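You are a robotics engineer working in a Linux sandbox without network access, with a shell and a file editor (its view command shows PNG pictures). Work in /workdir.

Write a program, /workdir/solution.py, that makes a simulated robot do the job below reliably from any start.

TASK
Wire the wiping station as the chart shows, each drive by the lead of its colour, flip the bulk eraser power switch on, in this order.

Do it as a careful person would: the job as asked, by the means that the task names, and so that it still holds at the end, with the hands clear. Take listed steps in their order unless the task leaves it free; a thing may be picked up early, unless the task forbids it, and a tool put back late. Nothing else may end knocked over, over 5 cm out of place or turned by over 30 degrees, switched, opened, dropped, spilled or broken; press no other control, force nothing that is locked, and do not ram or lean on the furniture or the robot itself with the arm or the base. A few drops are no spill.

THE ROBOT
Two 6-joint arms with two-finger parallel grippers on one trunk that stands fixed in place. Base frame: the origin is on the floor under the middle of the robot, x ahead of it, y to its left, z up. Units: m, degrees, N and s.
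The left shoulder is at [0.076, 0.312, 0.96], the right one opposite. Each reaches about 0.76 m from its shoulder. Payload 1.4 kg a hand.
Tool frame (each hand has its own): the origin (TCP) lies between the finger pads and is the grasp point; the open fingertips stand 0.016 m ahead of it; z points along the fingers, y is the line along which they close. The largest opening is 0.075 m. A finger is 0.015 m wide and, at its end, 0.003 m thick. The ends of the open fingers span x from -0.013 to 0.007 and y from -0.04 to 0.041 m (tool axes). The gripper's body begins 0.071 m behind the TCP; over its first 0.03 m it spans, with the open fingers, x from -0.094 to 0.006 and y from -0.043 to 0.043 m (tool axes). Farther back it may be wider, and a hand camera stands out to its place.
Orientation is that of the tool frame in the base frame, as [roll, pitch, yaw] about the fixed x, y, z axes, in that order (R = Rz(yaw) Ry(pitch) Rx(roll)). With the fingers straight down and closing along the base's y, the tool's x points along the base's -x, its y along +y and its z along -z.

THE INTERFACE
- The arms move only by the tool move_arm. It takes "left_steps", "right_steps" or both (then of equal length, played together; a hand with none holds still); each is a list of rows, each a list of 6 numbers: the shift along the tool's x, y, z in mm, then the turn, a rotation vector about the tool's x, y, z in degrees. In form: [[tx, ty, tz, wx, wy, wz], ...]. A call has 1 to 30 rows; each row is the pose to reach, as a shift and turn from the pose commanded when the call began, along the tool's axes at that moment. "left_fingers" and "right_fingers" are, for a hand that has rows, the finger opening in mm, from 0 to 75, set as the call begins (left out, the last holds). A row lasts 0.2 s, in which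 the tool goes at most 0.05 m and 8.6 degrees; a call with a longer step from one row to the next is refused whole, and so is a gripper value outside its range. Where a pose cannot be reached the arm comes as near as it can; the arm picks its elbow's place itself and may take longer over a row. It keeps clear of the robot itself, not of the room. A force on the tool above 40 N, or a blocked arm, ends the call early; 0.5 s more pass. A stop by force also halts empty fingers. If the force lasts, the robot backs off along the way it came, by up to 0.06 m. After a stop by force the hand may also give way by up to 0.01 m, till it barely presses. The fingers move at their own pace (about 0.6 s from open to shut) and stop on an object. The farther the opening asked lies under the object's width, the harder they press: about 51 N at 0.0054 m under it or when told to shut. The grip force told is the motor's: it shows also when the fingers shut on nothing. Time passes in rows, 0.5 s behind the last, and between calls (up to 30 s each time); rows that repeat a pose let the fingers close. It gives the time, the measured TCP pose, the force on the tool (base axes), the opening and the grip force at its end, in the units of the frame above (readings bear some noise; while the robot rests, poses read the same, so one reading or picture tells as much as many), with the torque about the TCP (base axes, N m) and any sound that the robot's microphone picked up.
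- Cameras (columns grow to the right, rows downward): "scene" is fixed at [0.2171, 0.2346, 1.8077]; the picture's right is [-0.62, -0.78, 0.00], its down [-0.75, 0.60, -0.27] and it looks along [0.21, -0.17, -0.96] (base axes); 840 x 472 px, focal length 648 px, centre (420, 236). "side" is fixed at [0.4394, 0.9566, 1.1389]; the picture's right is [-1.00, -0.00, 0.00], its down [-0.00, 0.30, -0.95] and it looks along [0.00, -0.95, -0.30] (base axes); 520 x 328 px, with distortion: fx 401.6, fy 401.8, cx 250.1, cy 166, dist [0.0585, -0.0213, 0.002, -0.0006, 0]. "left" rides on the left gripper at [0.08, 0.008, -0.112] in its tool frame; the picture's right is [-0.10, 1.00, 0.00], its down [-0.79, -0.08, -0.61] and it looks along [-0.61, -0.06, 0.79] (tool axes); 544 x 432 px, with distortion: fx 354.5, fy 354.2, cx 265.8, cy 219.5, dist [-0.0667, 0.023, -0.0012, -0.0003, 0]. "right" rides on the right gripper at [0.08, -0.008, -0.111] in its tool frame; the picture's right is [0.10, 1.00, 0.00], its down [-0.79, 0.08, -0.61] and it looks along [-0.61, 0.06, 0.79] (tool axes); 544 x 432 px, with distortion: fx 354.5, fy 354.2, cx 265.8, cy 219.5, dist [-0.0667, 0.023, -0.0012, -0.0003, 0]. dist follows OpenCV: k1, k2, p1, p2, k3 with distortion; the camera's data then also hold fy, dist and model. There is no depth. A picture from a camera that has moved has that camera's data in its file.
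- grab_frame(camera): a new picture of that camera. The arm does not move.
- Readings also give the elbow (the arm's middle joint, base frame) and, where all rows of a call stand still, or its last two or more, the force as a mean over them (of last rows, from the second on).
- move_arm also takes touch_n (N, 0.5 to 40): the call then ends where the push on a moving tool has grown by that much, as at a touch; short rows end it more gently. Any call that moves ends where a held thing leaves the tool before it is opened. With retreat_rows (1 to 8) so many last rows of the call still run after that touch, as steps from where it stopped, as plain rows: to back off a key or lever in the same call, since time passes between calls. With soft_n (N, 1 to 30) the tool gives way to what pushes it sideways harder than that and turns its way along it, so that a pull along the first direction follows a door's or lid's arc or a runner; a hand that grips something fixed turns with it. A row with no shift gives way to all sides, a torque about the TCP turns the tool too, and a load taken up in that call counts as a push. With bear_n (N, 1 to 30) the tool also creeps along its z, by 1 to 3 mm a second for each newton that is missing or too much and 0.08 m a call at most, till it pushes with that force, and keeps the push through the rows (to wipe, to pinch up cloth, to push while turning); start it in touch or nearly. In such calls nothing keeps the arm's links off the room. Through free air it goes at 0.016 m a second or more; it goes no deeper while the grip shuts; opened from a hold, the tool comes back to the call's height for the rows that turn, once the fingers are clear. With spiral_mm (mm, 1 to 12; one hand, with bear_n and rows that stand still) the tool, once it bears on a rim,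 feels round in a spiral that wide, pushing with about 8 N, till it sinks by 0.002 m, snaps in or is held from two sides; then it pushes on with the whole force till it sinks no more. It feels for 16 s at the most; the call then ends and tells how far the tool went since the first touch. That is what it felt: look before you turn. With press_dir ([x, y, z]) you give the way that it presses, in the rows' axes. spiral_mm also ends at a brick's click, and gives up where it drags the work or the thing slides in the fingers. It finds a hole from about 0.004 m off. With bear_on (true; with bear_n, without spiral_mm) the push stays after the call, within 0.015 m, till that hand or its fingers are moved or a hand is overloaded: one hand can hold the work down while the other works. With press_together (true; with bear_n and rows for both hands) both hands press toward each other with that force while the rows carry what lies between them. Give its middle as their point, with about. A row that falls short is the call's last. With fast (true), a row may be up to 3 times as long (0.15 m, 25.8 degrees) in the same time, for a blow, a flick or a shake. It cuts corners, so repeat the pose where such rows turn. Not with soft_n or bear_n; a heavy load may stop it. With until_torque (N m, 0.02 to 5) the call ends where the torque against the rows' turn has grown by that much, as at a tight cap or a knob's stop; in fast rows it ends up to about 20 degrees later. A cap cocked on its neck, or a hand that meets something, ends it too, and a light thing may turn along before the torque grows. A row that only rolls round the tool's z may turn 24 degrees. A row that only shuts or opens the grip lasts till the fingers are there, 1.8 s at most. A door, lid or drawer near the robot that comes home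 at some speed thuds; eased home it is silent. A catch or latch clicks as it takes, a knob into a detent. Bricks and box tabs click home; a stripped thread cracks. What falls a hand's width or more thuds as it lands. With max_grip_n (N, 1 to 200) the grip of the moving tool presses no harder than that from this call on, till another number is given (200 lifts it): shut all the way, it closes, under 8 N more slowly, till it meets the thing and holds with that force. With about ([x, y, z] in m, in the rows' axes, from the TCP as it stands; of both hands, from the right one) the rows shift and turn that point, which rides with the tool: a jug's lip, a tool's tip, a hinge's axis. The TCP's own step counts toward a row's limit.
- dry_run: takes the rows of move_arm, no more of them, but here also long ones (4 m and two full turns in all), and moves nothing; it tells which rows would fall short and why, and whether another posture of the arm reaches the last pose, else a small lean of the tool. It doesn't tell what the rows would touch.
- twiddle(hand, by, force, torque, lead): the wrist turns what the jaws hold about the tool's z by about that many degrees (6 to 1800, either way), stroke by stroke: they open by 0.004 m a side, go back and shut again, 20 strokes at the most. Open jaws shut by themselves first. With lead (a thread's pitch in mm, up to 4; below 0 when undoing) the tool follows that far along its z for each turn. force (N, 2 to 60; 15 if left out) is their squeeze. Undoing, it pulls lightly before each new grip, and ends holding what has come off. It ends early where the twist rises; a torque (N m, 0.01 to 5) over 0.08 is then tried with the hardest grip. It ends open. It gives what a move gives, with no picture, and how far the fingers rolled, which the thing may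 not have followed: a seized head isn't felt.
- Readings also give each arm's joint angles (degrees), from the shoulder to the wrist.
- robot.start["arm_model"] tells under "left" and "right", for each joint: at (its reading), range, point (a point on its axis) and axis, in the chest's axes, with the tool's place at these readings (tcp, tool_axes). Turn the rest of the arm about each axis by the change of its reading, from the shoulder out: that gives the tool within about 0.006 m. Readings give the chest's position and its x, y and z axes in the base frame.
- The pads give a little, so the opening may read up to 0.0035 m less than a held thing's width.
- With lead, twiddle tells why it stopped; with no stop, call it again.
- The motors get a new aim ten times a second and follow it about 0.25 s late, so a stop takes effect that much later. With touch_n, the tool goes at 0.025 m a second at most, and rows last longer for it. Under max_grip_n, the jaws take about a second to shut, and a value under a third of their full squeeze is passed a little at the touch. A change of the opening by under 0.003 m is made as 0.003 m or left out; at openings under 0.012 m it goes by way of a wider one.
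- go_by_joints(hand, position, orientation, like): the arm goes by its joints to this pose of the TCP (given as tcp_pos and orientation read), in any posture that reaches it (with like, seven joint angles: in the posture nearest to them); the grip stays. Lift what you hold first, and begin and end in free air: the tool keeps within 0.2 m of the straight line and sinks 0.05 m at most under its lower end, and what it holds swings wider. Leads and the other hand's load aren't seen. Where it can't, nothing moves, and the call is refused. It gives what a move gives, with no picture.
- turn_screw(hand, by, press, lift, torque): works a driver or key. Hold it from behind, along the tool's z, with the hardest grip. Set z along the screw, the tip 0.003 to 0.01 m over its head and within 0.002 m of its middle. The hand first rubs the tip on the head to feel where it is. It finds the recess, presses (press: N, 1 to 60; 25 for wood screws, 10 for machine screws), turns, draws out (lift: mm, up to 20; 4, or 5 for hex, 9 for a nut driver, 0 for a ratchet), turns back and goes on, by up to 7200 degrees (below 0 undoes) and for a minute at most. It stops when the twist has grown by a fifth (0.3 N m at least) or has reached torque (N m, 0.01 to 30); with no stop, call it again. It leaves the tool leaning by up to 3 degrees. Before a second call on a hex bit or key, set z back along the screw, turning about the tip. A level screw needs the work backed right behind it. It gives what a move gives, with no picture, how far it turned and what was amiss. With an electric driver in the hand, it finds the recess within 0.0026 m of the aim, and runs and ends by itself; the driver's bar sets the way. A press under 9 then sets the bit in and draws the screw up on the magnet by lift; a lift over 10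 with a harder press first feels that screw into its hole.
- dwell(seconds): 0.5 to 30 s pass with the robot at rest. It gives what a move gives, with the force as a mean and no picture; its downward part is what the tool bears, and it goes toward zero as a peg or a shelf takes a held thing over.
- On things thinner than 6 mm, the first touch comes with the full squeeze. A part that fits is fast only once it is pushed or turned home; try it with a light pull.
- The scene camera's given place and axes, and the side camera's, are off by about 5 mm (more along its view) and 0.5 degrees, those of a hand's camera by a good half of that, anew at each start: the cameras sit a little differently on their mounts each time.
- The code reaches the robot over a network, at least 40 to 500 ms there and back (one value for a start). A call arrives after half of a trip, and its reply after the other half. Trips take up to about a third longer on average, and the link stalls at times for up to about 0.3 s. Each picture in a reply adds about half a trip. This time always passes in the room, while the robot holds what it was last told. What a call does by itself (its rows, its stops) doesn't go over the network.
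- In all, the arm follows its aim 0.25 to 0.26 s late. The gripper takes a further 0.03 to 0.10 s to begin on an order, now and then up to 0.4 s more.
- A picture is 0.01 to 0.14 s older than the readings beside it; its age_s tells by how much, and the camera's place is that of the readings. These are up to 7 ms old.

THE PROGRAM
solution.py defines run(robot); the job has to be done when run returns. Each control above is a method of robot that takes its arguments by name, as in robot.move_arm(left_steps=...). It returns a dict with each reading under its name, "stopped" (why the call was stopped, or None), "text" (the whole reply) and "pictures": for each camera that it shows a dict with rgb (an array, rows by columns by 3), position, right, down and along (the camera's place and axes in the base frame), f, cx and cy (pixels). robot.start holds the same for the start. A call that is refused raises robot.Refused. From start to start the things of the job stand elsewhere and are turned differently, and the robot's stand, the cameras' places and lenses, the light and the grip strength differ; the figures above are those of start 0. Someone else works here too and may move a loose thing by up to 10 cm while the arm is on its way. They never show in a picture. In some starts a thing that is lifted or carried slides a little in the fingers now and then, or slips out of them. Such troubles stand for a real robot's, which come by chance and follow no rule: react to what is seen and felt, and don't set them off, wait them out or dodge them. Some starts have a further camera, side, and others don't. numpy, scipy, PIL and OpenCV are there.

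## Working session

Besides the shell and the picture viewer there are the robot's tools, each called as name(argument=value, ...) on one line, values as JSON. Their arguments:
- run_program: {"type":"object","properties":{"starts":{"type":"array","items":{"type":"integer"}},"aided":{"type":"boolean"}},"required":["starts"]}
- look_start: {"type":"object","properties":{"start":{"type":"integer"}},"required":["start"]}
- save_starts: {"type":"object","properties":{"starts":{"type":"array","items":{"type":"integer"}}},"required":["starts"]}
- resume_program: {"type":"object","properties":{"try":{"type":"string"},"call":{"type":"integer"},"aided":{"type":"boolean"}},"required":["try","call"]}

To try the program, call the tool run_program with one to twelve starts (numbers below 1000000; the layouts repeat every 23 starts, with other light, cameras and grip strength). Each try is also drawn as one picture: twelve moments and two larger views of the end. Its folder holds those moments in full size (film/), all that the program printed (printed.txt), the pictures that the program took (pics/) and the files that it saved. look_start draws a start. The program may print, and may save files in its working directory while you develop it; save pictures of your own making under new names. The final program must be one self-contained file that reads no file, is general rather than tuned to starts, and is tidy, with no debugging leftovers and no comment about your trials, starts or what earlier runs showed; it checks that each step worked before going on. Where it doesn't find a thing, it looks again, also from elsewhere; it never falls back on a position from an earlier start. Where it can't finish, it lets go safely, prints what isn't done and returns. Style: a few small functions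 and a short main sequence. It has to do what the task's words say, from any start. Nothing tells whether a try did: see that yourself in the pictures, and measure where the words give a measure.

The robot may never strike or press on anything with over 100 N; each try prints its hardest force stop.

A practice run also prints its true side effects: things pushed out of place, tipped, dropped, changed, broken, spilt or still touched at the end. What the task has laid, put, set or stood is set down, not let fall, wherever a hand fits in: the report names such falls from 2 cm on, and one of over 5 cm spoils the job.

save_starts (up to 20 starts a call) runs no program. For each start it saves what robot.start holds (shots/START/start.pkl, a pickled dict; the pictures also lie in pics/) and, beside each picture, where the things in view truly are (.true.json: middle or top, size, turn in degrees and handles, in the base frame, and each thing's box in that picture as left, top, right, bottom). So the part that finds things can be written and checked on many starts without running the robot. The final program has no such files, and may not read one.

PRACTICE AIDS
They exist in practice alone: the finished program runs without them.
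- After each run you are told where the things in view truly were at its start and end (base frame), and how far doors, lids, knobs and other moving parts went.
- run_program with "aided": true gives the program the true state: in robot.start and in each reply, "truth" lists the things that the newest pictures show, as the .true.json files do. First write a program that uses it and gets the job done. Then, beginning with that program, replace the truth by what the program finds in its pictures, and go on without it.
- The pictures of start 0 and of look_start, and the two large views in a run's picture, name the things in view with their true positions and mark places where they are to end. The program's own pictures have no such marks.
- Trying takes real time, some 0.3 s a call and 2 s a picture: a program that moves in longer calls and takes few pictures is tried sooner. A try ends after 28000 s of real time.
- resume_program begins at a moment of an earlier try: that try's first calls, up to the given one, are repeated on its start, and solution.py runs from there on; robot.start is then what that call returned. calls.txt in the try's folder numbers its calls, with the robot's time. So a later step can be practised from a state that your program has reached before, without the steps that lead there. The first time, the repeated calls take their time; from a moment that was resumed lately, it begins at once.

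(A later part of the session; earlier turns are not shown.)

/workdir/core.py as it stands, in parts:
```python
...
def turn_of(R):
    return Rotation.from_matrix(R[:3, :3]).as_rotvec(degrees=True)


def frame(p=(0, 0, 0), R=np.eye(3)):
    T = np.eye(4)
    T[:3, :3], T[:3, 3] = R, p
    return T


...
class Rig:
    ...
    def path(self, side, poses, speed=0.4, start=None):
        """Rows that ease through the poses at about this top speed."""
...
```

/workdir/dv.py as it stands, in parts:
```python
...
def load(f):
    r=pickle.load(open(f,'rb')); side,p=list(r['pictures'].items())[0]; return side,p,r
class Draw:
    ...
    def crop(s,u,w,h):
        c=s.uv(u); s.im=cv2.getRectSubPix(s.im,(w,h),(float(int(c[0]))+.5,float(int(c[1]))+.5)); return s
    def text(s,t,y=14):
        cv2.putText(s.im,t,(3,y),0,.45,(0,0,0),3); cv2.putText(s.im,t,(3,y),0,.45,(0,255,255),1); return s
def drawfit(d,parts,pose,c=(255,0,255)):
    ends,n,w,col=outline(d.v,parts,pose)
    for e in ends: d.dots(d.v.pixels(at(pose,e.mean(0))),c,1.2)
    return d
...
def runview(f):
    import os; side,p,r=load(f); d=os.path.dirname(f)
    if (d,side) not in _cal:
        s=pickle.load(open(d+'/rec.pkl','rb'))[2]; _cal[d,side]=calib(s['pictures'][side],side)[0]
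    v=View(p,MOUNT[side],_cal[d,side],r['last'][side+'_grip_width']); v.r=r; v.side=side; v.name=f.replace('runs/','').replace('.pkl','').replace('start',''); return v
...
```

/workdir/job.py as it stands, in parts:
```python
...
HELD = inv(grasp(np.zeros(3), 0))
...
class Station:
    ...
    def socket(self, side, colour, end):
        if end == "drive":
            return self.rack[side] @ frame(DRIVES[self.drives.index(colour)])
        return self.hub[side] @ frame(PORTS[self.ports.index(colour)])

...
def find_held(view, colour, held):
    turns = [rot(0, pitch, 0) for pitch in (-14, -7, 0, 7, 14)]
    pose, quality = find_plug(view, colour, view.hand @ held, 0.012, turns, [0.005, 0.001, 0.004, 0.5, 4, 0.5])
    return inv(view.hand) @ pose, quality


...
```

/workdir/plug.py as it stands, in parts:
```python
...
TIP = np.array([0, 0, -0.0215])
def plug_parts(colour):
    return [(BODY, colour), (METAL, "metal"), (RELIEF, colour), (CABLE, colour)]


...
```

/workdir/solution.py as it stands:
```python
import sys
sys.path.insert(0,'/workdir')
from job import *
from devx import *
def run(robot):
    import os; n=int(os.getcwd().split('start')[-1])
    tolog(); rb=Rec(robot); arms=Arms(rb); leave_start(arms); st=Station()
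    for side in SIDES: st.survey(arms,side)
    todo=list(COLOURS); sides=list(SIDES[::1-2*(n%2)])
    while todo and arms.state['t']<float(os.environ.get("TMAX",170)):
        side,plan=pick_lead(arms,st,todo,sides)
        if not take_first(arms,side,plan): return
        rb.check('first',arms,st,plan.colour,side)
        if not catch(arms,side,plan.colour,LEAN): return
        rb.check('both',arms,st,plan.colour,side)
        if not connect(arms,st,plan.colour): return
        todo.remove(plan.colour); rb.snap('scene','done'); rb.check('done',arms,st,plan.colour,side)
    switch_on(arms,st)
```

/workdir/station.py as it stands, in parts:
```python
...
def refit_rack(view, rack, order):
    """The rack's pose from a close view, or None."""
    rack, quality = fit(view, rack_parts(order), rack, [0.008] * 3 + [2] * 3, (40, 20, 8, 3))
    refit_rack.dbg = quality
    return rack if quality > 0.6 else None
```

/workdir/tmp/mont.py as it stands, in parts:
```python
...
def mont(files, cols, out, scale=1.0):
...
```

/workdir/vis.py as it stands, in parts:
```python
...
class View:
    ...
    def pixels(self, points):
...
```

run_program(starts=[0,1,2,3,4,5,6,7], aided=true)

```text
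start 0: the program ran to its end; ended at 113 s after 74 calls; force stops 1, the hardest at 40 N; side effects: wiping yellow lead a is still touched; wiping yellow lead b is still touched; picture: runs/020_start0/film.png
truly, at the start (base frame, m): red drive lead middle [0.563, 0.369, 0.743]; red drive plug middle [0.567, 0.264, 0.745], turned -164.0 degrees; red drive plug middle [0.615, 0.277, 0.745], turned -164.0 degrees; yellow drive lead middle [0.392, 0.395, 0.743]; yellow drive plug middle [0.383, 0.289, 0.745], turned -172.0 degrees; yellow drive plug middle [0.432, 0.297, 0.745], turned -172.0 degrees; green drive lead middle [0.453, 0.286, 0.743]; green drive plug middle [0.382, 0.205, 0.745], turned -178.0 degrees; green drive plug middle [0.432, 0.206, 0.745], turned -178.0 degrees; blue drive lead middle [0.476, -0.345, 0.743]; blue drive plug middle [0.451, -0.242, 0.745], turned 0.0 degrees; blue drive plug middle [0.501, -0.242, 0.745], turned 0.0 degrees; white drive lead middle [0.407, -0.271, 0.743]; white drive plug middle [0.374, -0.17, 0.745], turned 4.0 degrees; white drive plug middle [0.424, -0.167, 0.745], turned 4.0 degrees; orange drive lead middle [0.477, -0.259, 0.747]
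truly, at the end (base frame, m): red drive lead middle [0.563, 0.369, 0.743]; red drive plug middle [0.567, 0.264, 0.745], turned -164.0 degrees; red drive plug middle [0.615, 0.277, 0.745], turned -164.0 degrees; yellow drive lead middle [0.585, 0.037, 0.987]; yellow drive plug middle [0.594, 0.117, 0.866], turned 89.0 degrees; yellow drive plug middle [0.51, -0.068, 0.986], turned 117.0 degrees; green drive lead middle [0.453, 0.286, 0.743]; green drive plug middle [0.382, 0.205, 0.745], turned -178.0 degrees; green drive plug middle [0.432, 0.206, 0.745], turned -178.0 degrees; blue drive lead middle [0.476, -0.345, 0.743]; blue drive plug middle [0.451, -0.242, 0.745], turned 0.0 degrees; blue drive plug middle [0.501, -0.242, 0.745], turned 0.0 degrees; white drive lead middle [0.407, -0.271, 0.743]; white drive plug middle [0.374, -0.17, 0.745], turned 4.0 degrees; white drive plug middle [0.424, -0.167, 0.745], turned 4.0 degrees; orange drive lead middle [0.477, -0.259, 0.747]

start 1: the program ran to its end; ended at 98 s after 83 calls; force stops 0; side effects: wiping white lead b is still touched; picture: runs/020_start1/film.png
truly, at the start (base frame, m): red drive lead middle [0.468, 0.415, 0.744]; red drive plug middle [0.456, 0.31, 0.745], turned -172.0 degrees; red drive plug middle [0.506, 0.317, 0.745], turned -173.0 degrees; yellow drive lead middle [0.385, 0.336, 0.743]; yellow drive plug middle [0.36, 0.233, 0.745], turned 180.0 degrees; yellow drive plug middle [0.41, 0.233, 0.745], turned 180.0 degrees; green drive lead middle [0.501, 0.346, 0.743]; green drive plug middle [0.475, 0.244, 0.745], turned 179.0 degrees; green drive plug middle [0.525, 0.244, 0.745], turned 179.0 degrees; blue drive lead middle [0.606, -0.21, 0.744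]; blue drive plug middle [0.615, -0.104, 0.745], turned -17.0 degrees; blue drive plug middle [0.662, -0.122, 0.745], turned -19.0 degrees; white drive lead middle [0.415, -0.297, 0.743]; white drive plug middle [0.377, -0.199, 0.745], turned 7.0 degrees; white drive plug middle [0.427, -0.192, 0.745], turned 7.0 degrees; orange drive lead middle [0.551, -0.244, 0.743]
truly, at the end (base frame, m): red drive lead middle [0.468, 0.415, 0.744]; red drive plug middle [0.456, 0.31, 0.745], turned -172.0 degrees; red drive plug middle [0.506, 0.317, 0.745], turned -173.0 degrees; yellow drive lead middle [0.385, 0.336, 0.743]; yellow drive plug middle [0.36, 0.233, 0.745], turned 180.0 degrees; yellow drive plug middle [0.41, 0.233, 0.745], turned 180.0 degrees; green drive lead middle [0.501, 0.346, 0.743]; green drive plug middle [0.475, 0.244, 0.745], turned 179.0 degrees; green drive plug middle [0.525, 0.244, 0.745], turned 179.0 degrees; blue drive lead middle [0.606, -0.21, 0.744]; blue drive plug middle [0.615, -0.104, 0.745], turned -17.0 degrees; blue drive plug middle [0.662, -0.122, 0.745], turned -19.0 degrees; white drive lead middle [0.434, 0.035, 1.039]; white drive plug middle [0.412, 0.035, 0.859], turned 174.0 degrees; white drive plug middle [0.42, 0.07, 1.135], turned 3.0 degrees; orange drive lead middle [0.551, -0.244, 0.743]

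start 2: the program ran to its end; ended at 176 s after 104 calls; force stops 0; side effects: wiping yellow lead a is still touched; wiping yellow lead b is still touched; picture: runs/020_start2/film.png
truly, at the start (base frame, m): red drive lead middle [0.711, 0.342, 0.743]; red drive plug middle [0.643, 0.261, 0.745], turned 154.0 degrees; red drive plug middle [0.688, 0.239, 0.745], turned 154.0 degrees; yellow drive lead middle [0.331, 0.212, 0.742]; yellow drive plug middle [0.351, 0.109, 0.745], turned -155.0 degrees; yellow drive plug middle [0.396, 0.129, 0.745], turned -155.0 degrees; green drive lead middle [0.464, 0.334, 0.743]; green drive plug middle [0.488, 0.231, 0.745], turned -153.0 degrees; green drive plug middle [0.533, 0.254, 0.745], turned -153.0 degrees; blue drive lead middle [0.483, -0.321, 0.744]; blue drive plug middle [0.457, -0.218, 0.745], turned 1.0 degrees; blue drive plug middle [0.507, -0.218, 0.745], turned 0.0 degrees; white drive lead middle [0.367, -0.188, 0.743]; white drive plug middle [0.337, -0.087, 0.745], turned 2.0 degrees; white drive plug middle [0.387, -0.085, 0.745], turned 2.0 degrees; orange drive lead middle [0.462, -0.248, 0.743]
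truly, at the end (base frame, m): red drive lead middle [0.711, 0.342, 0.743]; red drive plug middle [0.643, 0.261, 0.745], turned 154.0 degrees; red drive plug middle [0.688, 0.239, 0.745], turned 154.0 degrees; yellow drive lead middle [0.595, 0.024, 0.976]; yellow drive plug middle [0.51, -0.072, 1.004], turned -59.0 degrees; yellow drive plug middle [0.592, 0.12, 0.863], turned -97.0 degrees; green drive lead middle [0.464, 0.334, 0.743]; green drive plug middle [0.488, 0.231, 0.745], turned -153.0 degrees; green drive plug middle [0.533, 0.254, 0.745], turned -153.0 degrees; blue drive lead middle [0.483, -0.321, 0.744]; blue drive plug middle [0.457, -0.218, 0.745], turned 1.0 degrees; blue drive plug middle [0.507, -0.218, 0.745], turned 0.0 degrees; white drive lead middle [0.367, -0.188, 0.743]; white drive plug middle [0.337, -0.087, 0.745], turned 2.0 degrees; white drive plug middle [0.387, -0.085, 0.745], turned 2.0 degrees; orange drive lead middle [0.462, -0.248, 0.743]

start 3: the program ran to its end; ended at 123 s after 72 calls; force stops 0; side effects: wiping white lead a is still touched; wiping white lead b is still touched; picture: runs/020_start3/film.png
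truly, at the start (base frame, m): red drive lead middle [0.568, 0.417, 0.743]; red drive plug middle [0.542, 0.315, 0.745], turned 180.0 degrees; red drive plug middle [0.592, 0.314, 0.745], turned 180.0 degrees; yellow drive lead middle [0.393, 0.347, 0.744]; yellow drive plug middle [0.346, 0.25, 0.745], turned 165.0 degrees; yellow drive plug middle [0.397, 0.244, 0.745], turned 165.0 degrees; green drive lead middle [0.447, 0.4, 0.743]; green drive plug middle [0.451, 0.301, 0.746], turned -159.0 degrees; green drive plug middle [0.499, 0.303, 0.745], turned -163.0 degrees; blue drive lead middle [0.659, -0.221, 0.743]; blue drive plug middle [0.586, -0.144, 0.745], turned 30.0 degrees; blue drive plug middle [0.629, -0.119, 0.745], turned 30.0 degrees; white drive lead middle [0.385, -0.27, 0.743]; white drive plug middle [0.351, -0.17, 0.745], turned 5.0 degrees; white drive plug middle [0.401, -0.166, 0.745], turned 5.0 degrees; orange drive lead middle [0.492, -0.229, 0.743]
truly, at the end (base frame, m): red drive lead middle [0.568, 0.417, 0.743]; red drive plug middle [0.542, 0.315, 0.745], turned 180.0 degrees; red drive plug middle [0.592, 0.314, 0.745], turned 180.0 degrees; yellow drive lead middle [0.393, 0.347, 0.744]; yellow drive plug middle [0.346, 0.25, 0.745], turned 165.0 degrees; yellow drive plug middle [0.397, 0.244, 0.745], turned 165.0 degrees; green drive lead middle [0.447, 0.4, 0.743]; green drive plug middle [0.451, 0.301, 0.746], turned -159.0 degrees; green drive plug middle [0.499, 0.303, 0.745], turned -163.0 degrees; blue drive lead middle [0.659, -0.221, 0.743]; blue drive plug middle [0.586, -0.144, 0.745], turned 30.0 degrees; blue drive plug middle [0.629, -0.119, 0.745], turned 30.0 degrees; white drive lead middle [0.571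, -0.101, 0.962]; white drive plug middle [0.48, -0.171, 0.971], turned 117.0 degrees; white drive plug middle [0.559, -0.004, 0.865], turned 86.0 degrees; orange drive lead middle [0.492, -0.229, 0.743]

start 4: the program ran to its end; ended at 106 s after 72 calls; force stops 1, the hardest at 40 N; side effects: wiping yellow lead a is still touched; wiping yellow lead b is still touched; picture: runs/020_start4/film.png
truly, at the start (base frame, m): red drive lead middle [0.599, 0.374, 0.743]; red drive plug middle [0.564, 0.275, 0.745], turned 174.0 degrees; red drive plug middle [0.614, 0.27, 0.745], turned 174.0 degrees; yellow drive lead middle [0.393, 0.376, 0.743]; yellow drive plug middle [0.361, 0.275, 0.745], turned 176.0 degrees; yellow drive plug middle [0.411, 0.272, 0.745], turned 176.0 degrees; green drive lead middle [0.481, 0.391, 0.743]; green drive plug middle [0.458, 0.288, 0.745], turned -180.0 degrees; green drive plug middle [0.508, 0.289, 0.745], turned -180.0 degrees; blue drive lead middle [0.607, -0.291, 0.743]; blue drive plug middle [0.578, -0.19, 0.745], turned 3.0 degrees; blue drive plug middle [0.628, -0.188, 0.745], turned 3.0 degrees; white drive lead middle [0.35, -0.23, 0.743]; white drive plug middle [0.343, -0.125, 0.745], turned -10.0 degrees; white drive plug middle [0.393, -0.134, 0.745], turned -10.0 degrees; orange drive lead middle [0.514, -0.268, 0.743]
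truly, at the end (base frame, m): red drive lead middle [0.599, 0.374, 0.743]; red drive plug middle [0.564, 0.275, 0.745], turned 174.0 degrees; red drive plug middle [0.614, 0.27, 0.745], turned 174.0 degrees; yellow drive lead middle [0.579, 0.037, 0.986]; yellow drive plug middle [0.578, 0.115, 0.865], turned 99.0 degrees; yellow drive plug middle [0.502, -0.064, 0.982], turned 116.0 degrees; green drive lead middle [0.481, 0.391, 0.743]; green drive plug middle [0.458, 0.288, 0.745], turned -180.0 degrees; green drive plug middle [0.508, 0.289, 0.745], turned -180.0 degrees; blue drive lead middle [0.607, -0.291, 0.743]; blue drive plug middle [0.578, -0.19, 0.745], turned 3.0 degrees; blue drive plug middle [0.628, -0.188, 0.745], turned 3.0 degrees; white drive lead middle [0.35, -0.23, 0.743]; white drive plug middle [0.343, -0.125, 0.745], turned -10.0 degrees; white drive plug middle [0.393, -0.134, 0.745], turned -10.0 degrees; orange drive lead middle [0.514, -0.268, 0.743]

start 5: the program ran to its end; ended at 162 s after 114 calls; force stops 0; side effects: wiping white lead a is still touched; wiping white lead b is still touched; picture: runs/020_start5/film.png
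truly, at the start (base frame, m): red drive lead middle [0.634, 0.377, 0.743]; red drive plug middle [0.621, 0.272, 0.745], turned -173.0 degrees; red drive plug middle [0.671, 0.278, 0.745], turned -173.0 degrees; yellow drive lead middle [0.418, 0.391, 0.743]; yellow drive plug middle [0.368, 0.298, 0.745], turned 165.0 degrees; yellow drive plug middle [0.416, 0.286, 0.745], turned 165.0 degrees; green drive lead middle [0.501, 0.372, 0.743]; green drive plug middle [0.475, 0.269, 0.745], turned 179.0 degrees; green drive plug middle [0.525, 0.269, 0.745], turned 179.0 degrees; blue drive lead middle [0.6, -0.276, 0.743]; blue drive plug middle [0.572, -0.174, 0.745], turned 2.0 degrees; blue drive plug middle [0.622, -0.173, 0.745], turned 2.0 degrees; white drive lead middle [0.403, -0.28, 0.743]; white drive plug middle [0.392, -0.175, 0.745], turned -8.0 degrees; white drive plug middle [0.442, -0.181, 0.745], turned -8.0 degrees; orange drive lead middle [0.521, -0.275, 0.743]
truly, at the end (base frame, m): red drive lead middle [0.634, 0.377, 0.743]; red drive plug middle [0.621, 0.272, 0.745], turned -173.0 degrees; red drive plug middle [0.671, 0.278, 0.745], turned -173.0 degrees; yellow drive lead middle [0.418, 0.391, 0.743]; yellow drive plug middle [0.368, 0.298, 0.745], turned 165.0 degrees; yellow drive plug middle [0.416, 0.286, 0.745], turned 165.0 degrees; green drive lead middle [0.501, 0.372, 0.743]; green drive plug middle [0.475, 0.269, 0.745], turned 179.0 degrees; green drive plug middle [0.525, 0.269, 0.745], turned 179.0 degrees; blue drive lead middle [0.6, -0.276, 0.743]; blue drive plug middle [0.572, -0.174, 0.745], turned 2.0 degrees; blue drive plug middle [0.622, -0.173, 0.745], turned 2.0 degrees; white drive lead middle [0.593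, -0.103, 0.982]; white drive plug middle [0.508, -0.184, 1.003], turned 114.0 degrees; white drive plug middle [0.592, -0.009, 0.866], turned 97.0 degrees; orange drive lead middle [0.521, -0.275, 0.743]

start 6: the program crashed; ended at 118 s after 82 calls; force stops 1, the hardest at 40 N; side effects: wiping yellow lead a is still touched; wiping yellow lead b is still touched; wiping yellow lead is still touched; picture: runs/020_start6/film.png
truly, at the start (base frame, m): red drive lead middle [0.655, 0.339, 0.743]; red drive plug middle [0.641, 0.235, 0.745], turned -174.0 degrees; red drive plug middle [0.691, 0.24, 0.745], turned -174.0 degrees; yellow drive lead middle [0.398, 0.319, 0.743]; yellow drive plug middle [0.369, 0.217, 0.745], turned 178.0 degrees; yellow drive plug middle [0.419, 0.215, 0.745], turned 178.0 degrees; green drive lead middle [0.491, 0.382, 0.743]; green drive plug middle [0.501, 0.277, 0.745], turned -161.0 degrees; green drive plug middle [0.548, 0.294, 0.745], turned -161.0 degrees; blue drive lead middle [0.637, -0.227, 0.743]; blue drive plug middle [0.639, -0.122, 0.745], turned -15.0 degrees; blue drive plug middle [0.687, -0.134, 0.745], turned -15.0 degrees; white drive lead middle [0.398, -0.263, 0.743]; white drive plug middle [0.392, -0.158, 0.745], turned -11.0 degrees; white drive plug middle [0.441, -0.167, 0.745], turned -11.0 degrees; orange drive lead middle [0.486, -0.271, 0.743]
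truly, at the end (base frame, m): red drive lead middle [0.655, 0.339, 0.743]; red drive plug middle [0.641, 0.235, 0.745], turned -174.0 degrees; red drive plug middle [0.691, 0.24, 0.745], turned -174.0 degrees; yellow drive lead middle [0.578, 0.042, 0.983]; yellow drive plug middle [0.574, 0.12, 0.861], turned 97.0 degrees; yellow drive plug middle [0.492, -0.056, 0.996], turned 123.0 degrees; green drive lead middle [0.491, 0.382, 0.743]; green drive plug middle [0.501, 0.277, 0.745], turned -161.0 degrees; green drive plug middle [0.548, 0.294, 0.745], turned -161.0 degrees; blue drive lead middle [0.637, -0.227, 0.743]; blue drive plug middle [0.639, -0.122, 0.745], turned -15.0 degrees; blue drive plug middle [0.687, -0.134, 0.745], turned -15.0 degrees; white drive lead middle [0.398, -0.263, 0.743]; white drive plug middle [0.392, -0.158, 0.745], turned -11.0 degrees; white drive plug middle [0.441, -0.167, 0.745], turned -11.0 degrees; orange drive lead middle [0.486, -0.271, 0.743]
Traceback (most recent call last):
  File "solution.py", line 16, in run
    if not connect(arms,st,plan.colour): return
           ~~~~~~~^^^^^^^^^^^^^^^^^^^^^
  File "/workdir/job.py", line 363, in connect
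    if not plug_in(arms, side, station, colour, "drive"):
           ~~~~~~~^^^^^^^^^^^^^^^^^^^^^^^^^^^^^^^^^^^^^^
  File "/workdir/job.py", line 331, in plug_in
    arms.play({side: drag + [aim(place, [0, 0, -f]) for f in (4, 6, 8, 9, 9, force, force, force, force, force / 2, 0)]})
    ~~~~~~~~~^^^^^^^^^^^^^^^^^^^^^^^^^^^^^^^^^^^^^^^^^^^^^^^^^^^^^^^^^^^^^^^^^^^^^^^^^^^^^^^^^^^^^^^^^^^^^^^^^^^^^^^^^^^^
  File "/workdir/job.py", line 48, in play
    done = super().play(paths, fingers)
  File "/workdir/core.py", line 123, in play
    self.state = self.robot.move_arm(fast=True, **call)
                 ~~~~~~~~~~~~~~~~~~~^^^^^^^^^^^^^^^^^^^
  File "/workdir/devx.py", line 11, in call
    r=getattr(s.r,name)(**k); s.n+=1
Refused: row 13 steps farther than a row can; nothing moved

start 7: the program ran to its end; ended at 151 s after 95 calls; force stops 0; side effects: wiping white lead a is still touched; wiping white lead b is still touched; picture: runs/020_start7/film.png
truly, at the start (base frame, m): red drive lead middle [0.629, 0.344, 0.743]; red drive plug middle [0.574, 0.253, 0.745], turned 163.0 degrees; red drive plug middle [0.622, 0.238, 0.745], turned 163.0 degrees; yellow drive lead middle [0.354, 0.38, 0.743]; yellow drive plug middle [0.365, 0.275, 0.745], turned -160.0 degrees; yellow drive plug middle [0.412, 0.292, 0.745], turned -160.0 degrees; green drive lead middle [0.473, 0.394, 0.743]; green drive plug middle [0.453, 0.29, 0.745], turned -177.0 degrees; green drive plug middle [0.503, 0.292, 0.745], turned -177.0 degrees; blue drive lead middle [0.56, -0.248, 0.743]; blue drive plug middle [0.579, -0.144, 0.745], turned -24.0 degrees; blue drive plug middle [0.624, -0.165, 0.745], turned -25.0 degrees; white drive lead middle [0.386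, -0.269, 0.743]; white drive plug middle [0.358, -0.168, 0.745], turned 1.0 degrees; white drive plug middle [0.408, -0.166, 0.745], turned 1.0 degrees; orange drive lead middle [0.517, -0.284, 0.744]
truly, at the end (base frame, m): red drive lead middle [0.629, 0.344, 0.743]; red drive plug middle [0.574, 0.253, 0.745], turned 163.0 degrees; red drive plug middle [0.622, 0.238, 0.745], turned 163.0 degrees; yellow drive lead middle [0.354, 0.38, 0.743]; yellow drive plug middle [0.365, 0.275, 0.745], turned -160.0 degrees; yellow drive plug middle [0.412, 0.292, 0.745], turned -160.0 degrees; green drive lead middle [0.473, 0.394, 0.743]; green drive plug middle [0.453, 0.29, 0.745], turned -177.0 degrees; green drive plug middle [0.503, 0.292, 0.745], turned -177.0 degrees; blue drive lead middle [0.56, -0.248, 0.743]; blue drive plug middle [0.579, -0.144, 0.745], turned -24.0 degrees; blue drive plug middle [0.624, -0.165, 0.745], turned -25.0 degrees; white drive lead middle [0.567, -0.127, 0.947]; white drive plug middle [0.474, -0.196, 0.97], turned 116.0 degrees; white drive plug middle [0.554, -0.025, 0.865], turned 93.0 degrees; orange drive lead middle [0.517, -0.284, 0.744]
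```

```bash
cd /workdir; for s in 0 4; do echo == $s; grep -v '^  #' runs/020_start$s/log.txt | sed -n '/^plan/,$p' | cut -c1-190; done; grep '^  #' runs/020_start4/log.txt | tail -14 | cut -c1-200
```

```text
== 0
plan left yellow [0.365  0.381  0.7546] 0.08000000000000004 0.04 (np.float64(1.8250000000000008), np.float64(101.39050410449757), 0)
  touch 0.735 off [ 0.0001 -0.0022  0.0002] 36.0
  pinched 0.0023
  hang [0.3978 0.0449 0.8824] 48 [1.13 1.21] TRUE [0.394, 0.041, 0.882] y44 t4
  hang [0.3982 0.0458 0.8811] 42 [1.21 1.21] TRUE [0.391, 0.039, 0.878] y43 t4
CAUGHT 0.0161 [-1.8218 -0.1016 -1.7291] [ 0.1336 -6.0365  0.0271] [1.3  0.76] TRUE [0.394, 0.034, 0.876] y40 t4
CHECK first 43
  hang [0.3747 0.0288 0.8675] -59 [1.07 1.17] TRUE [0.371, 0.026, 0.87] y-59 t8
  hang [0.3759 0.0255 0.8692] -58 [1.07 1.2 ] TRUE [0.371, 0.026, 0.87] y-59 t8
CAUGHT 0.0161 [ 3.0305 -0.0534 -2.6349] [-0.1659 -0.2847 -0.007 ] [1.09 0.81] TRUE [0.374, 0.027, 0.869] y-59 t3
CHECK both 51
   refit drive 0.9954873880226318
   drive far miss [-31.8  -7.   32. ] tip in hand [ 5.4 -0.1 -2.5] [ 0.1 -6.5  0. ] [1.15 0.72] TRUE [0.557, 0.109, 0.897] y-2 t2
   refit drive 0.9777658998308919
   drive near miss [ 9.4 -2.4 22.7] tip in hand [ 5.5  0.  -2.5] [ 0.1 -6.3  0. ] [1.04 0.75] TRUE [0.598, 0.114, 0.887] y-1 t1
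   refit drive 0.9826986344821326
   drive land miss [-3.8  1.4  0.9] tip in hand [-0.8  0.2 -2.9] [ 0.3  2.9 -0. ] [0.98 0.76] TRUE [0.593, 0.117, 0.866] y-1 t4
   refit drive 0.9348298689718441
   drive land miss [12.  -2.5  0.6] tip in hand [ 5.8 -0.  -2.5] [ 0.1 -6.6  0. ] [1.01 0.79] TRUE [0.599, 0.114, 0.866] y-2 t4
   refit drive 0.9986350228585279
   drive land miss [-2.5  3.1  0.6] tip in hand [ 5.1  0.  -2.5] [ 0.2 -6.1  0. ] [1.   0.74] TRUE [0.589, 0.119, 0.865] y-1 t5
   refit drive 0.9997091803544945
   drive land miss [-3.5  0.5  0.9] tip in hand [ 0.2  0.2 -2.8] [ 0.4  2.  -0. ] [0.99 0.77] TRUE [0.592, 0.116, 0.866] y-1 t5
   refit drive 0.9167466685759441
   drive land miss [ 9.8 -0.4  0.5] tip in hand [ 3.7  0.  -2.6] [ 0.3 -1.8  0. ] [1.03 0.76] TRUE [0.599, 0.116, 0.866] y-1 t4
   refit drive 0.9599834546303616
   drive land miss [-1.9 -1.7  0.4] tip in hand [ 2.2  0.1 -2.7] [ 0.3  0.2 -0. ] [1.02 0.75] TRUE [0.59, 0.114, 0.865] y-1 t0
   refit drive 0.9635698413283937
   drive land miss [-1.1 -0.7  0.3] tip in hand [ 0.9  0.1 -2.7] [0.4 1.7 0. ] [1.07 0.8 ] TRUE [0.592, 0.115, 0.866] y-1 t1
   refit drive 0.930826139199568
   drive land miss [3.1 0.9 0.2] tip in hand [ 0.6  0.1 -2.7] [ 0.4  4.5 -0. ] [1.02 0.79] TRUE [0.596, 0.117, 0.866] y-1 t3
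   refit drive 0.8574151288048432
   drive push miss [4.2 0.9 0.1] tip in hand [ 1.6  0.1 -2.7] [ 0.4  0.8 -0. ] [0.98 0.7 ] TRUE [0.594, 0.117, 0.866] y-1 t7
PUSH drive 7 
== 4
plan left yellow [0.359  0.364  0.7517] 0.08000000000000004 0.04 (np.float64(1.7950000000000008), np.float64(87.72627204513618), 0)
  touch 0.7352 off [ 0.     -0.0009  0.0001] 36.0
  pinched 0.0021
  hang [0.3957 0.0485 0.8865] 51 [1.07 1.06] TRUE [0.397, 0.042, 0.884] y48 t4
  hang [0.3988 0.0477 0.8833] 56 [1.06 1.2 ] TRUE [0.395, 0.041, 0.881] y48 t4
CAUGHT 0.0161 [ 0.6445 -0.1012  0.9744] [ 0.0924 -1.4534 -0.0118] [1.15 0.73] TRUE [0.396, 0.04, 0.878] y51 t2
CHECK first 43
  hang [0.3752 0.0348 0.8657] -66 [1.18 1.22] TRUE [0.372, 0.035, 0.869] y-60 t8
  hang [0.3741 0.0332 0.867 ] -65 [1.19 1.2 ] TRUE [0.372, 0.035, 0.869] y-60 t8
CAUGHT 0.0164 [ 1.9846  0.1367 -1.907 ] [ 0.107  -0.9429 -0.0057] [1.3 0.9] TRUE [0.371, 0.034, 0.868] y-59 t3
CHECK both 51
   refit drive 1.1082782685223345
   drive far miss [-38.1   0.8  28. ] tip in hand [ 4.   0.1 -1.9] [ 0.3 -6.1 -0. ] [1.08 0.72] TRUE [0.543, 0.109, 0.894] y8 t1
   refit drive 1.0520049593798066
   drive near miss [ 5.8 -1.1 21.1] tip in hand [ 3.6  0.2 -1.9] [-0.1 -7.1  0. ] [1.04 0.78] TRUE [0.586, 0.113, 0.886] y10 t1
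   refit drive 1.0550785698790712
   drive land miss [6.3 2.8 0.8] tip in hand [ 8.4 -0.2 -0.9] [-0.2 -6.9  0. ] [0.98 0.79] TRUE [0.584, 0.116, 0.866] y10 t6
   refit drive 1.109085599618546
   drive land miss [-3.7 -0.9  0.4] tip in hand [ 3.5  0.3 -1.8] [ 0.2 -7.1  0. ] [1.   0.75] TRUE [0.579, 0.112, 0.865] y10 t5
   refit drive 1.073056799689578
   drive land miss [ 5.9 -0.2  0.7] tip in hand [ 7.  -0.1 -1.2] [ 0.1 -2.   0. ] [0.9  0.78] TRUE [0.585, 0.113, 0.866] y9 t6
   refit drive 1.028278323770516
   drive land miss [-4.4  0.4  0.6] tip in hand [ 0.   0.3 -2.1] [ 0.4  2.7 -0. ] [0.99 0.76] TRUE [0.58, 0.113, 0.866] y9 t0
   refit drive 1.0227769240205626
   drive land miss [ 5.9 -0.7 -0.9] tip in hand [10.2 -0.3 -0.9] [-0.3 -9.2  0. ] [0.96 0.82] TRUE [0.579, 0.112, 0.863] y9 t2
   refit drive 1.0606706460912276
   drive land miss [-3.5  3.5  0.4] tip in hand [ 3.5  0.1 -1.8] [-0.  -6.9  0. ] [1.1  0.79] TRUE [0.58, 0.116, 0.865] y10 t8
   refit drive 1.0934421542067108
   drive land miss [10.9 -5.3 -1.3] tip in hand [ 9.8 -0.2 -2.8] [ 0.  -5.5  0. ] [0.9  0.79] TRUE [0.588, 0.109, 0.866] y9 t5
   refit drive 1.0697231297793697
   drive land miss [-5.6  2.   0.5] tip in hand [ 1.9  0.2 -1.9] [ 0.2 -1.9  0. ] [1.03 0.79] TRUE [0.578, 0.115, 0.865] y9 t4
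  #47 move t=61.0 (231s) l:[0.352, 0.0867, 0.9308] w=0.0749 F=[0.2, 0.6, 2.4]  
  #49 move t=64.8 (246s) l:[0.3685, 0.0456, 0.8683] w=0.0499 F=[0.1, -0.7, 0.3]  
  #50 move t=65.8 (251s) l:[0.369, 0.0463, 0.8684] w=0.0164 F=[0.0, 0.4, 0.0]  
  #52 move t=68.6 (268s) l:[0.513, 0.1133, 0.9633] w=0.0164 F=[-5.0, 3.3, -2.0] r:[0.4943, -0.0704, 0.9857] w=0.0161 F=[-5.6, -2.0, -3.8]  
  #53 move t=69.6 (274s) l:[0.5288, 0.1083, 0.8931] w=0.0164 F=[-0.7, 0.5, 0.3]  
  #55 move t=70.9 (281s) l:[0.5753, 0.112, 0.8879] w=0.0164 F=[-5.8, 3.7, 0.6]  
  #57 move t=75.0 (303s) l:[0.5714, 0.1159, 0.8676] w=0.0164 F=[-0.2, -1.3, 5.3]  
  #59 move t=79.3 (329s) l:[0.5663, 0.1112, 0.867] w=0.0164 F=[2.3, -1.1, 5.9]  
  #61 move t=83.7 (360s) l:[0.5725, 0.1131, 0.8674] w=0.0164 F=[-0.1, -0.5, 5.6]  
  #63 move t=88.2 (395s) l:[0.5665, 0.1124, 0.8658] w=0.0164 F=[2.1, -1.1, 2.6]  
  #65 move t=92.7 (423s) l:[0.5671, 0.1129, 0.8625] w=0.0164 F=[-4.4, 0.4, 6.2]  
  #67 move t=97.1 (453s) l:[0.5666, 0.1143, 0.8677] w=0.0164 F=[-0.9, 1.2, 3.9]  
  #69 move t=101.5 (479s) l:[0.5757, 0.1088, 0.8673] w=0.0164 F=[1.3, -1.9, 6.5]  
  #71 move t=105.9 (506s) l:[0.5651, 0.114, 0.8668] w=0.0164 F=[1.4, -1.0, 5.5]  
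```

```bash
cd /workdir && cat > tmp/i1.py <<'E'
import sys; sys.path.insert(0,'/workdir')
from dv import *
from job import *
ims=[]
for f in sys.argv[2:]:
    v=runview(f); col=sys.argv[1]
    held,q=find_held(v,col,HELD); d=Draw(v,4,.75)
    drawfit(d,plug_parts(col),v.hand@held); d.crop(v.pixels(at(v.hand@HELD,[0,0,-.002])),480,620).text(v.name).text(str(((inv(HELD)@held)[:3,3]*1000).round(1))+str(turn_of(inv(HELD)@held).round(1)),30)
    ims.append(d.im)
mont(ims,4,'tmp/a.png',1)
E
python3 tmp/i1.py yellow runs/020_start0/p051* runs/020_start0/p054* runs/020_start0/p058* runs/020_start0/p060* runs/020_start4/p051* runs/020_start4/p058* runs/020_start4/p064* runs/020_start4/p066*
```

```text
(no output)
```

View /workdir/tmp/a.png

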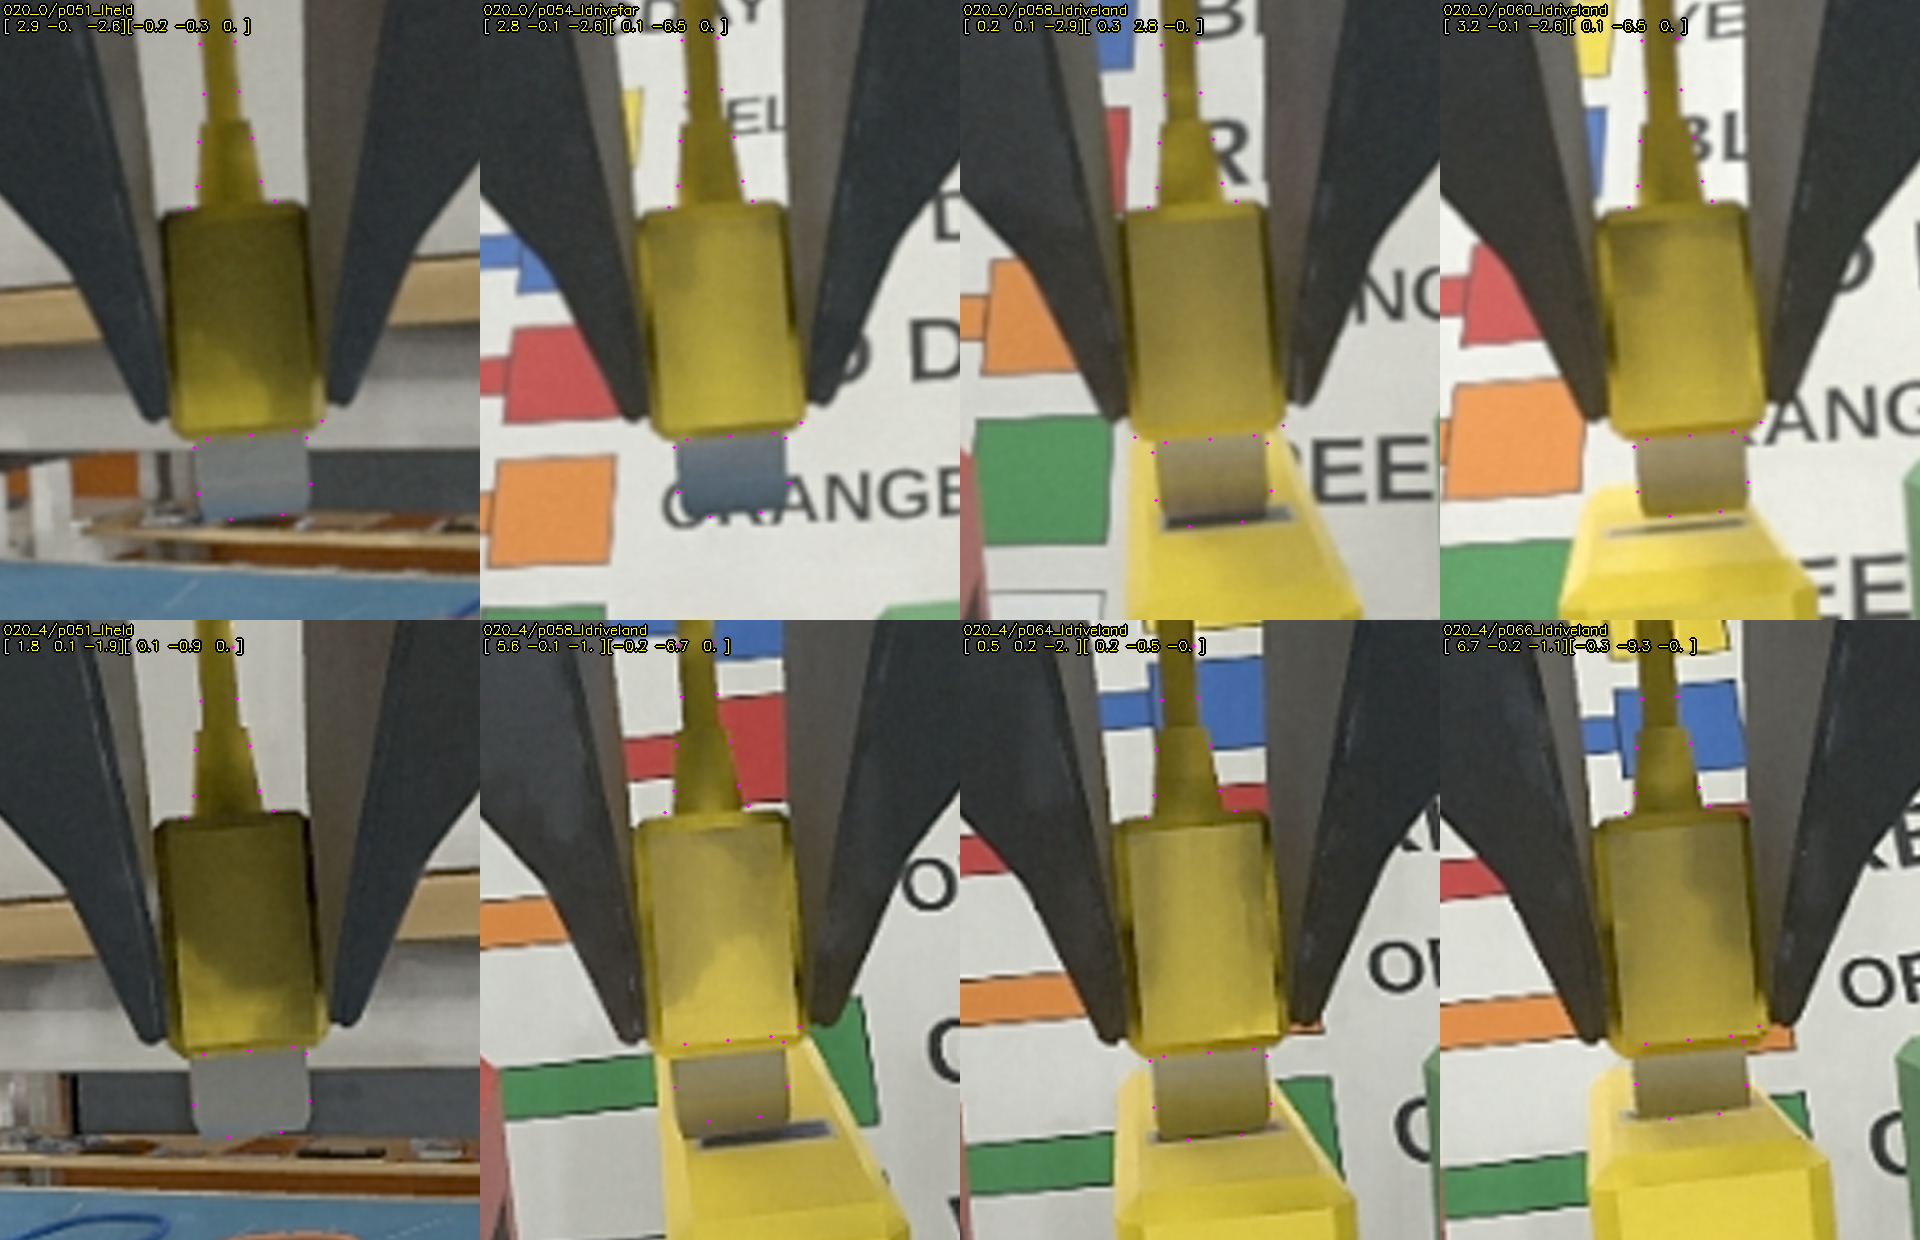

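```bash
cd /workdir && cat >> dv.py <<'E'
def recs(d):
    F=open(d+'/rec.pkl','rb')
    while 1:
        try: yield pickle.load(F)
        except EOFError: return
def posed(r,k): return frame(r[k+'_tcp_pos'],Rotation.from_euler('xyz',r[k+'_orientation'],degrees=True).as_matrix())
def commands(d):
    """call number -> (side -> list of commanded poses), reply"""
    aim={}; out={}
    for n,(name,k,r) in enumerate(recs(d)):
        rows={}
        if name=='go_by_joints': aim[k['hand']]=frame(k['position'],Rotation.from_euler('xyz',k['orientation'],degrees=True).as_matrix())
        for s in SIDES:
            if s+'_steps' in k:
                rows[s]=[aim[s]@frame(np.array(x[:3])/1000,rot(x[3:])) for x in k[s+'_steps']]; aim[s]=rows[s][-1]
        out[n]=rows,r
    return out
E
cat > tmp/i2.py <<'E'
import sys; sys.path.insert(0,'/workdir')
from dv import *
from job import *
import re
np.set_printoptions(precision=1,suppress=True,linewidth=170,floatmode='fixed')
for n in (0,2,3,4,5,7):
    d=f'runs/020_start{n}'; C=commands(d); st,col,_=pickle.load(open(glob.glob(d+'/c*both.pkl')[0],'rb'))[1]; S0=None
    print(d,col)
    for f in sorted(glob.glob(d+'/p*drive*.pkl')):
        v=runview(f); k=int(re.search(r'/p(\d+)',f).group(1)); side=v.side
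        st.rack[side]=refit_rack(v,st.rack[side],st.drives); S=st.socket(side,col,'drive')
        if 'land' not in f and 'push' not in f: continue
        if S0 is None: S0=S
        tip=lambda T,S=S0:at(inv(S)@T@HELD,TIP)*1000
        cmd=C[k-1][0][side][-4 if 'land' in f else -1] if side in C[k-1][0] else v.hand
        print(' ',f[-8:-4],'cmd',tip(cmd),'read-cmd',tip(v.hand)-tip(cmd),'seen-cmd',tip(v.hand,S)-tip(cmd),'turn',turn_of(inv(S)@v.hand@HELD))
E
python3 tmp/i2.py
```

```text
runs/020_start0 yellow
  land cmd [-0.5  1.2  3.5] read-cmd [-2.0 -0.0  0.1] seen-cmd [-2.0 -0.0  0.1] turn [0.2 6.9 0.1]
  land cmd [ 9.8 -0.8  3.2] read-cmd [-3.1 -1.6 -0.6] seen-cmd [-3.5 -1.7 -0.3] turn [-0.0 -2.0 -0.4]
  land cmd [-3.0  1.5  3.1] read-cmd [-3.9  1.6  0.4] seen-cmd [-4.0  1.6  0.6] turn [0.3 7.4 0.2]
  land cmd [ 0.6 -1.1  3.2] read-cmd [-4.2 -0.5  0.6] seen-cmd [-3.8  1.3  0.5] turn [ 0.0  7.0 -0.2]
  land cmd [ 8.5 -3.5  3.2] read-cmd [-2.5  0.8 -0.5] seen-cmd [-2.2  3.1 -0.3] turn [-0.0 -1.3 -0.2]
  land cmd [-0.2 -3.5  2.7] read-cmd [-3.6  0.9  0.3] seen-cmd [-3.6  1.7  0.4] turn [-0.1  2.4 -0.1]
  land cmd [ 4.2 -0.7  2.7] read-cmd [-5.6 -0.2  0.3] seen-cmd [-6.0 -0.1  0.3] turn [ 0.2  0.9 -0.5]
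  land cmd [8.0 0.6 3.0] read-cmd [-4.9 -0.2 -0.5] seen-cmd [-5.4  0.2 -0.0] turn [-0.0 -0.7 -0.1]
  push cmd [4.2 0.2 2.5] read-cmd [-0.6 -0.2  1.3] seen-cmd [-1.6  0.6  0.2] turn [-0.6 -4.6  0.0]
runs/020_start2 yellow
  land cmd [-0.7  0.3 -0.3] read-cmd [-3.6  0.6 -1.4] seen-cmd [-3.6  0.6 -1.4] turn [ 0.2  9.0 -0.0]
  land cmd [-7.0 -0.3 -1.1] read-cmd [-6.5 -0.1 -1.6] seen-cmd [-7.9  0.2 -0.3] turn [ 0.4 15.6 -0.2]
  land cmd [-2.8 -0.3 -2.0] read-cmd [-4.8  0.9 -1.6] seen-cmd [-6.5 -0.4  0.6] turn [ 0.0 16.7 -0.2]
  push cmd [-6.0  1.2 -3.2] read-cmd [-2.2 -2.7  5.9] seen-cmd [-4.7 -2.9  5.8] turn [-0.2 15.4 -0.6]
  land cmd [ 2.3  1.1 -0.3] read-cmd [-6.8  1.3 -3.4] seen-cmd [-8.3  1.4 -1.3] turn [ 0.1 16.7 -0.0]
  land cmd [ 5.5 -0.9 -3.3] read-cmd [-3.9  1.0 -0.6] seen-cmd [-4.8  2.2  1.6] turn [ 0.1 15.7  0.3]
  land cmd [-13.1  -2.0  -4.5] read-cmd [5.3 1.5 2.7] seen-cmd [6.6 3.4 1.9] turn [-0.4  6.5  0.4]
  land cmd [ 7.9 -4.9 -2.2] read-cmd [-12.0   4.6  -3.0] seen-cmd [-12.0   5.2  -2.1] turn [ 0.8 10.0  0.1]
  push cmd [-2.5 -3.1 -2.0] read-cmd [-0.4  3.8 -2.0] seen-cmd [-1.7  3.3 -1.8] turn [ 1.2 15.0  0.1]
  land cmd [ 9.2 -2.0 -3.1] read-cmd [-13.4   3.2  -1.4] seen-cmd [-13.2   2.1  -1.7] turn [ 0.6  4.7 -0.1]
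  push cmd [-4.3 -1.0 -2.2] read-cmd [ 0.5  1.8 -0.9] seen-cmd [ 0.1  1.2 -2.6] turn [0.9 7.4 0.2]
runs/020_start3 white
  land cmd [2.2 1.1 3.3] read-cmd [-1.7  0.1  0.8] seen-cmd [-1.7  0.1  0.8] turn [0.8 5.7 0.1]
  land cmd [ 4.3 -1.4  3.2] read-cmd [-1.7  1.6 -0.9] seen-cmd [-3.0  1.3  0.1] turn [ 0.0 -2.8 -0.4]
  land cmd [11.1 -1.6  2.7] read-cmd [-4.1  1.0 -1.2] seen-cmd [-6.1  0.9  0.3] turn [-0.3 -9.3 -0.5]
  land cmd [ 2.1 -0.5  1.5] read-cmd [-3.5  1.4  1.2] seen-cmd [-4.7  0.7  2.0] turn [1.1 0.1 0.1]
  land cmd [ 7.1 -0.6  2.5] read-cmd [-2.1  1.3 -0.3] seen-cmd [-4.1  0.3  0.8] turn [ 0.3 -4.0 -0.2]
  land cmd [-7.6  0.6  1.7] read-cmd [-0.4  1.3  0.9] seen-cmd [-0.6  2.4  1.9] turn [0.5 1.3 0.4]
  land cmd [ 1.8 -4.2  2.1] read-cmd [-3.3  1.0  0.9] seen-cmd [-4.9 -0.1  1.5] turn [ 0.6  0.9 -0.4]
  land cmd [-1.8  1.6  3.3] read-cmd [-0.9 -0.2 -1.9] seen-cmd [-2.4 -1.3 -0.7] turn [ 0.1 -2.6 -0.4]
runs/020_start4 yellow
  land cmd [1.7 1.7 2.3] read-cmd [-3.4  1.3  0.5] seen-cmd [-3.4  1.3  0.5] turn [0.6 8.1 0.1]
  land cmd [-6.2 -1.5  1.9] read-cmd [-0.2  0.3  0.6] seen-cmd [-0.6  0.3  0.7] turn [0.4 7.4 0.1]
  land cmd [ 3.2 -1.1  2.0] read-cmd [-3.7  1.0  0.8] seen-cmd [-4.0  1.1  0.7] turn [ 0.1  8.0 -0.1]
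  land cmd [-3.5 -0.7  1.4] read-cmd [-0.5  0.6  1.1] seen-cmd [-0.7  0.9  1.2] turn [-0.1  2.2 -0.3]
  land cmd [ 7.9 -1.6  1.9] read-cmd [-10.3   2.2  -2.7] seen-cmd [-12.1   1.3  -1.9] turn [ 0.9 -0.0 -0.8]
  land cmd [-3.1  0.7  1.7] read-cmd [-4.1  1.5  1.0] seen-cmd [-3.4  2.7  1.1] turn [ 0.9 10.2  0.6]
  land cmd [ 4.9 -4.6  2.1] read-cmd [-2.5  0.1  0.9] seen-cmd [-3.1 -0.4  0.6] turn [ 0.4  7.6 -0.3]
  land cmd [-6.2  1.6  3.9] read-cmd [-0.8 -0.3 -1.7] seen-cmd [-1.0  0.3 -1.3] turn [-0.1  5.9 -0.0]
runs/020_start5 white
  land cmd [0.0 1.1 2.1] read-cmd [-2.1 -0.1 -1.5] seen-cmd [-2.1 -0.1 -1.5] turn [ 1.1 -0.6 -0.6]
  land cmd [6.4 0.4 0.8] read-cmd [-3.5  1.2 -0.0] seen-cmd [-3.8  1.0  0.1] turn [ 1.0  0.9 -0.1]
  land cmd [13.3 -0.8  1.5] read-cmd [-1.2 -0.0 -0.6] seen-cmd [-1.5 -1.4 -0.6] turn [ 0.5 -4.9 -0.2]
  land cmd [12.5  2.4  1.7] read-cmd [-1.0 -1.0 -0.7] seen-cmd [-0.7 -2.0 -0.8] turn [ 0.5 -4.2  0.1]
  land cmd [2.6 1.7 1.3] read-cmd [-0.3  1.2 -0.7] seen-cmd [-0.3  1.4 -0.4] turn [ 1.0 -0.6  0.6]
  land cmd [ 4.9 -2.0  1.0] read-cmd [-3.7  1.4 -0.4] seen-cmd [-3.3  1.8 -0.1] turn [ 0.7  0.1 -0.3]
  land cmd [ 6.6 -2.0  0.8] read-cmd [-3.4  1.5 -0.2] seen-cmd [-3.6  0.9  0.1] turn [ 0.9  0.6 -0.2]
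  land cmd [12.0 -0.5  0.8] read-cmd [-2.7  0.9 -0.1] seen-cmd [-3.4 -0.3  0.0] turn [ 0.9 -1.4 -0.1]
runs/020_start7 white
  land cmd [-0.2  2.2  2.9] read-cmd [-4.3  1.6 -2.4] seen-cmd [-4.3  1.6 -2.4] turn [ 0.3 -4.1 -0.2]
  land cmd [-10.6  -1.8   2.3] read-cmd [-4.4  1.6 -1.0] seen-cmd [-4.1  1.4 -1.2] turn [-0.1  1.8 -0.2]
  land cmd [ 3.3 -1.7  1.3] read-cmd [-4.1  0.4 -0.2] seen-cmd [-3.3  0.9 -0.2] turn [-0.1  2.4 -0.1]
  land cmd [-5.4 -1.4  1.5] read-cmd [-1.7  0.0 -1.4] seen-cmd [-0.8  0.8 -1.3] turn [-0.2 -4.3  0.0]
  land cmd [-9.6 -1.4  1.8] read-cmd [-2.4  0.6 -0.7] seen-cmd [-1.3  1.3 -0.8] turn [-0.1 -1.1 -0.1]
  land cmd [-6.8 -1.1  1.9] read-cmd [-4.3  1.3 -0.9] seen-cmd [-3.8  0.9 -0.9] turn [-0.0 -0.2 -0.5]
  land cmd [-4.0  0.4  1.8] read-cmd [-4.5  1.9 -1.1] seen-cmd [-4.1  1.9 -0.8] turn [-0.0  0.4 -0.2]
  land cmd [-3.8 -1.8  1.5] read-cmd [-4.7  1.2 -1.6] seen-cmd [-4.1  1.4 -1.7] turn [ 0.1  1.3 -0.3]
```

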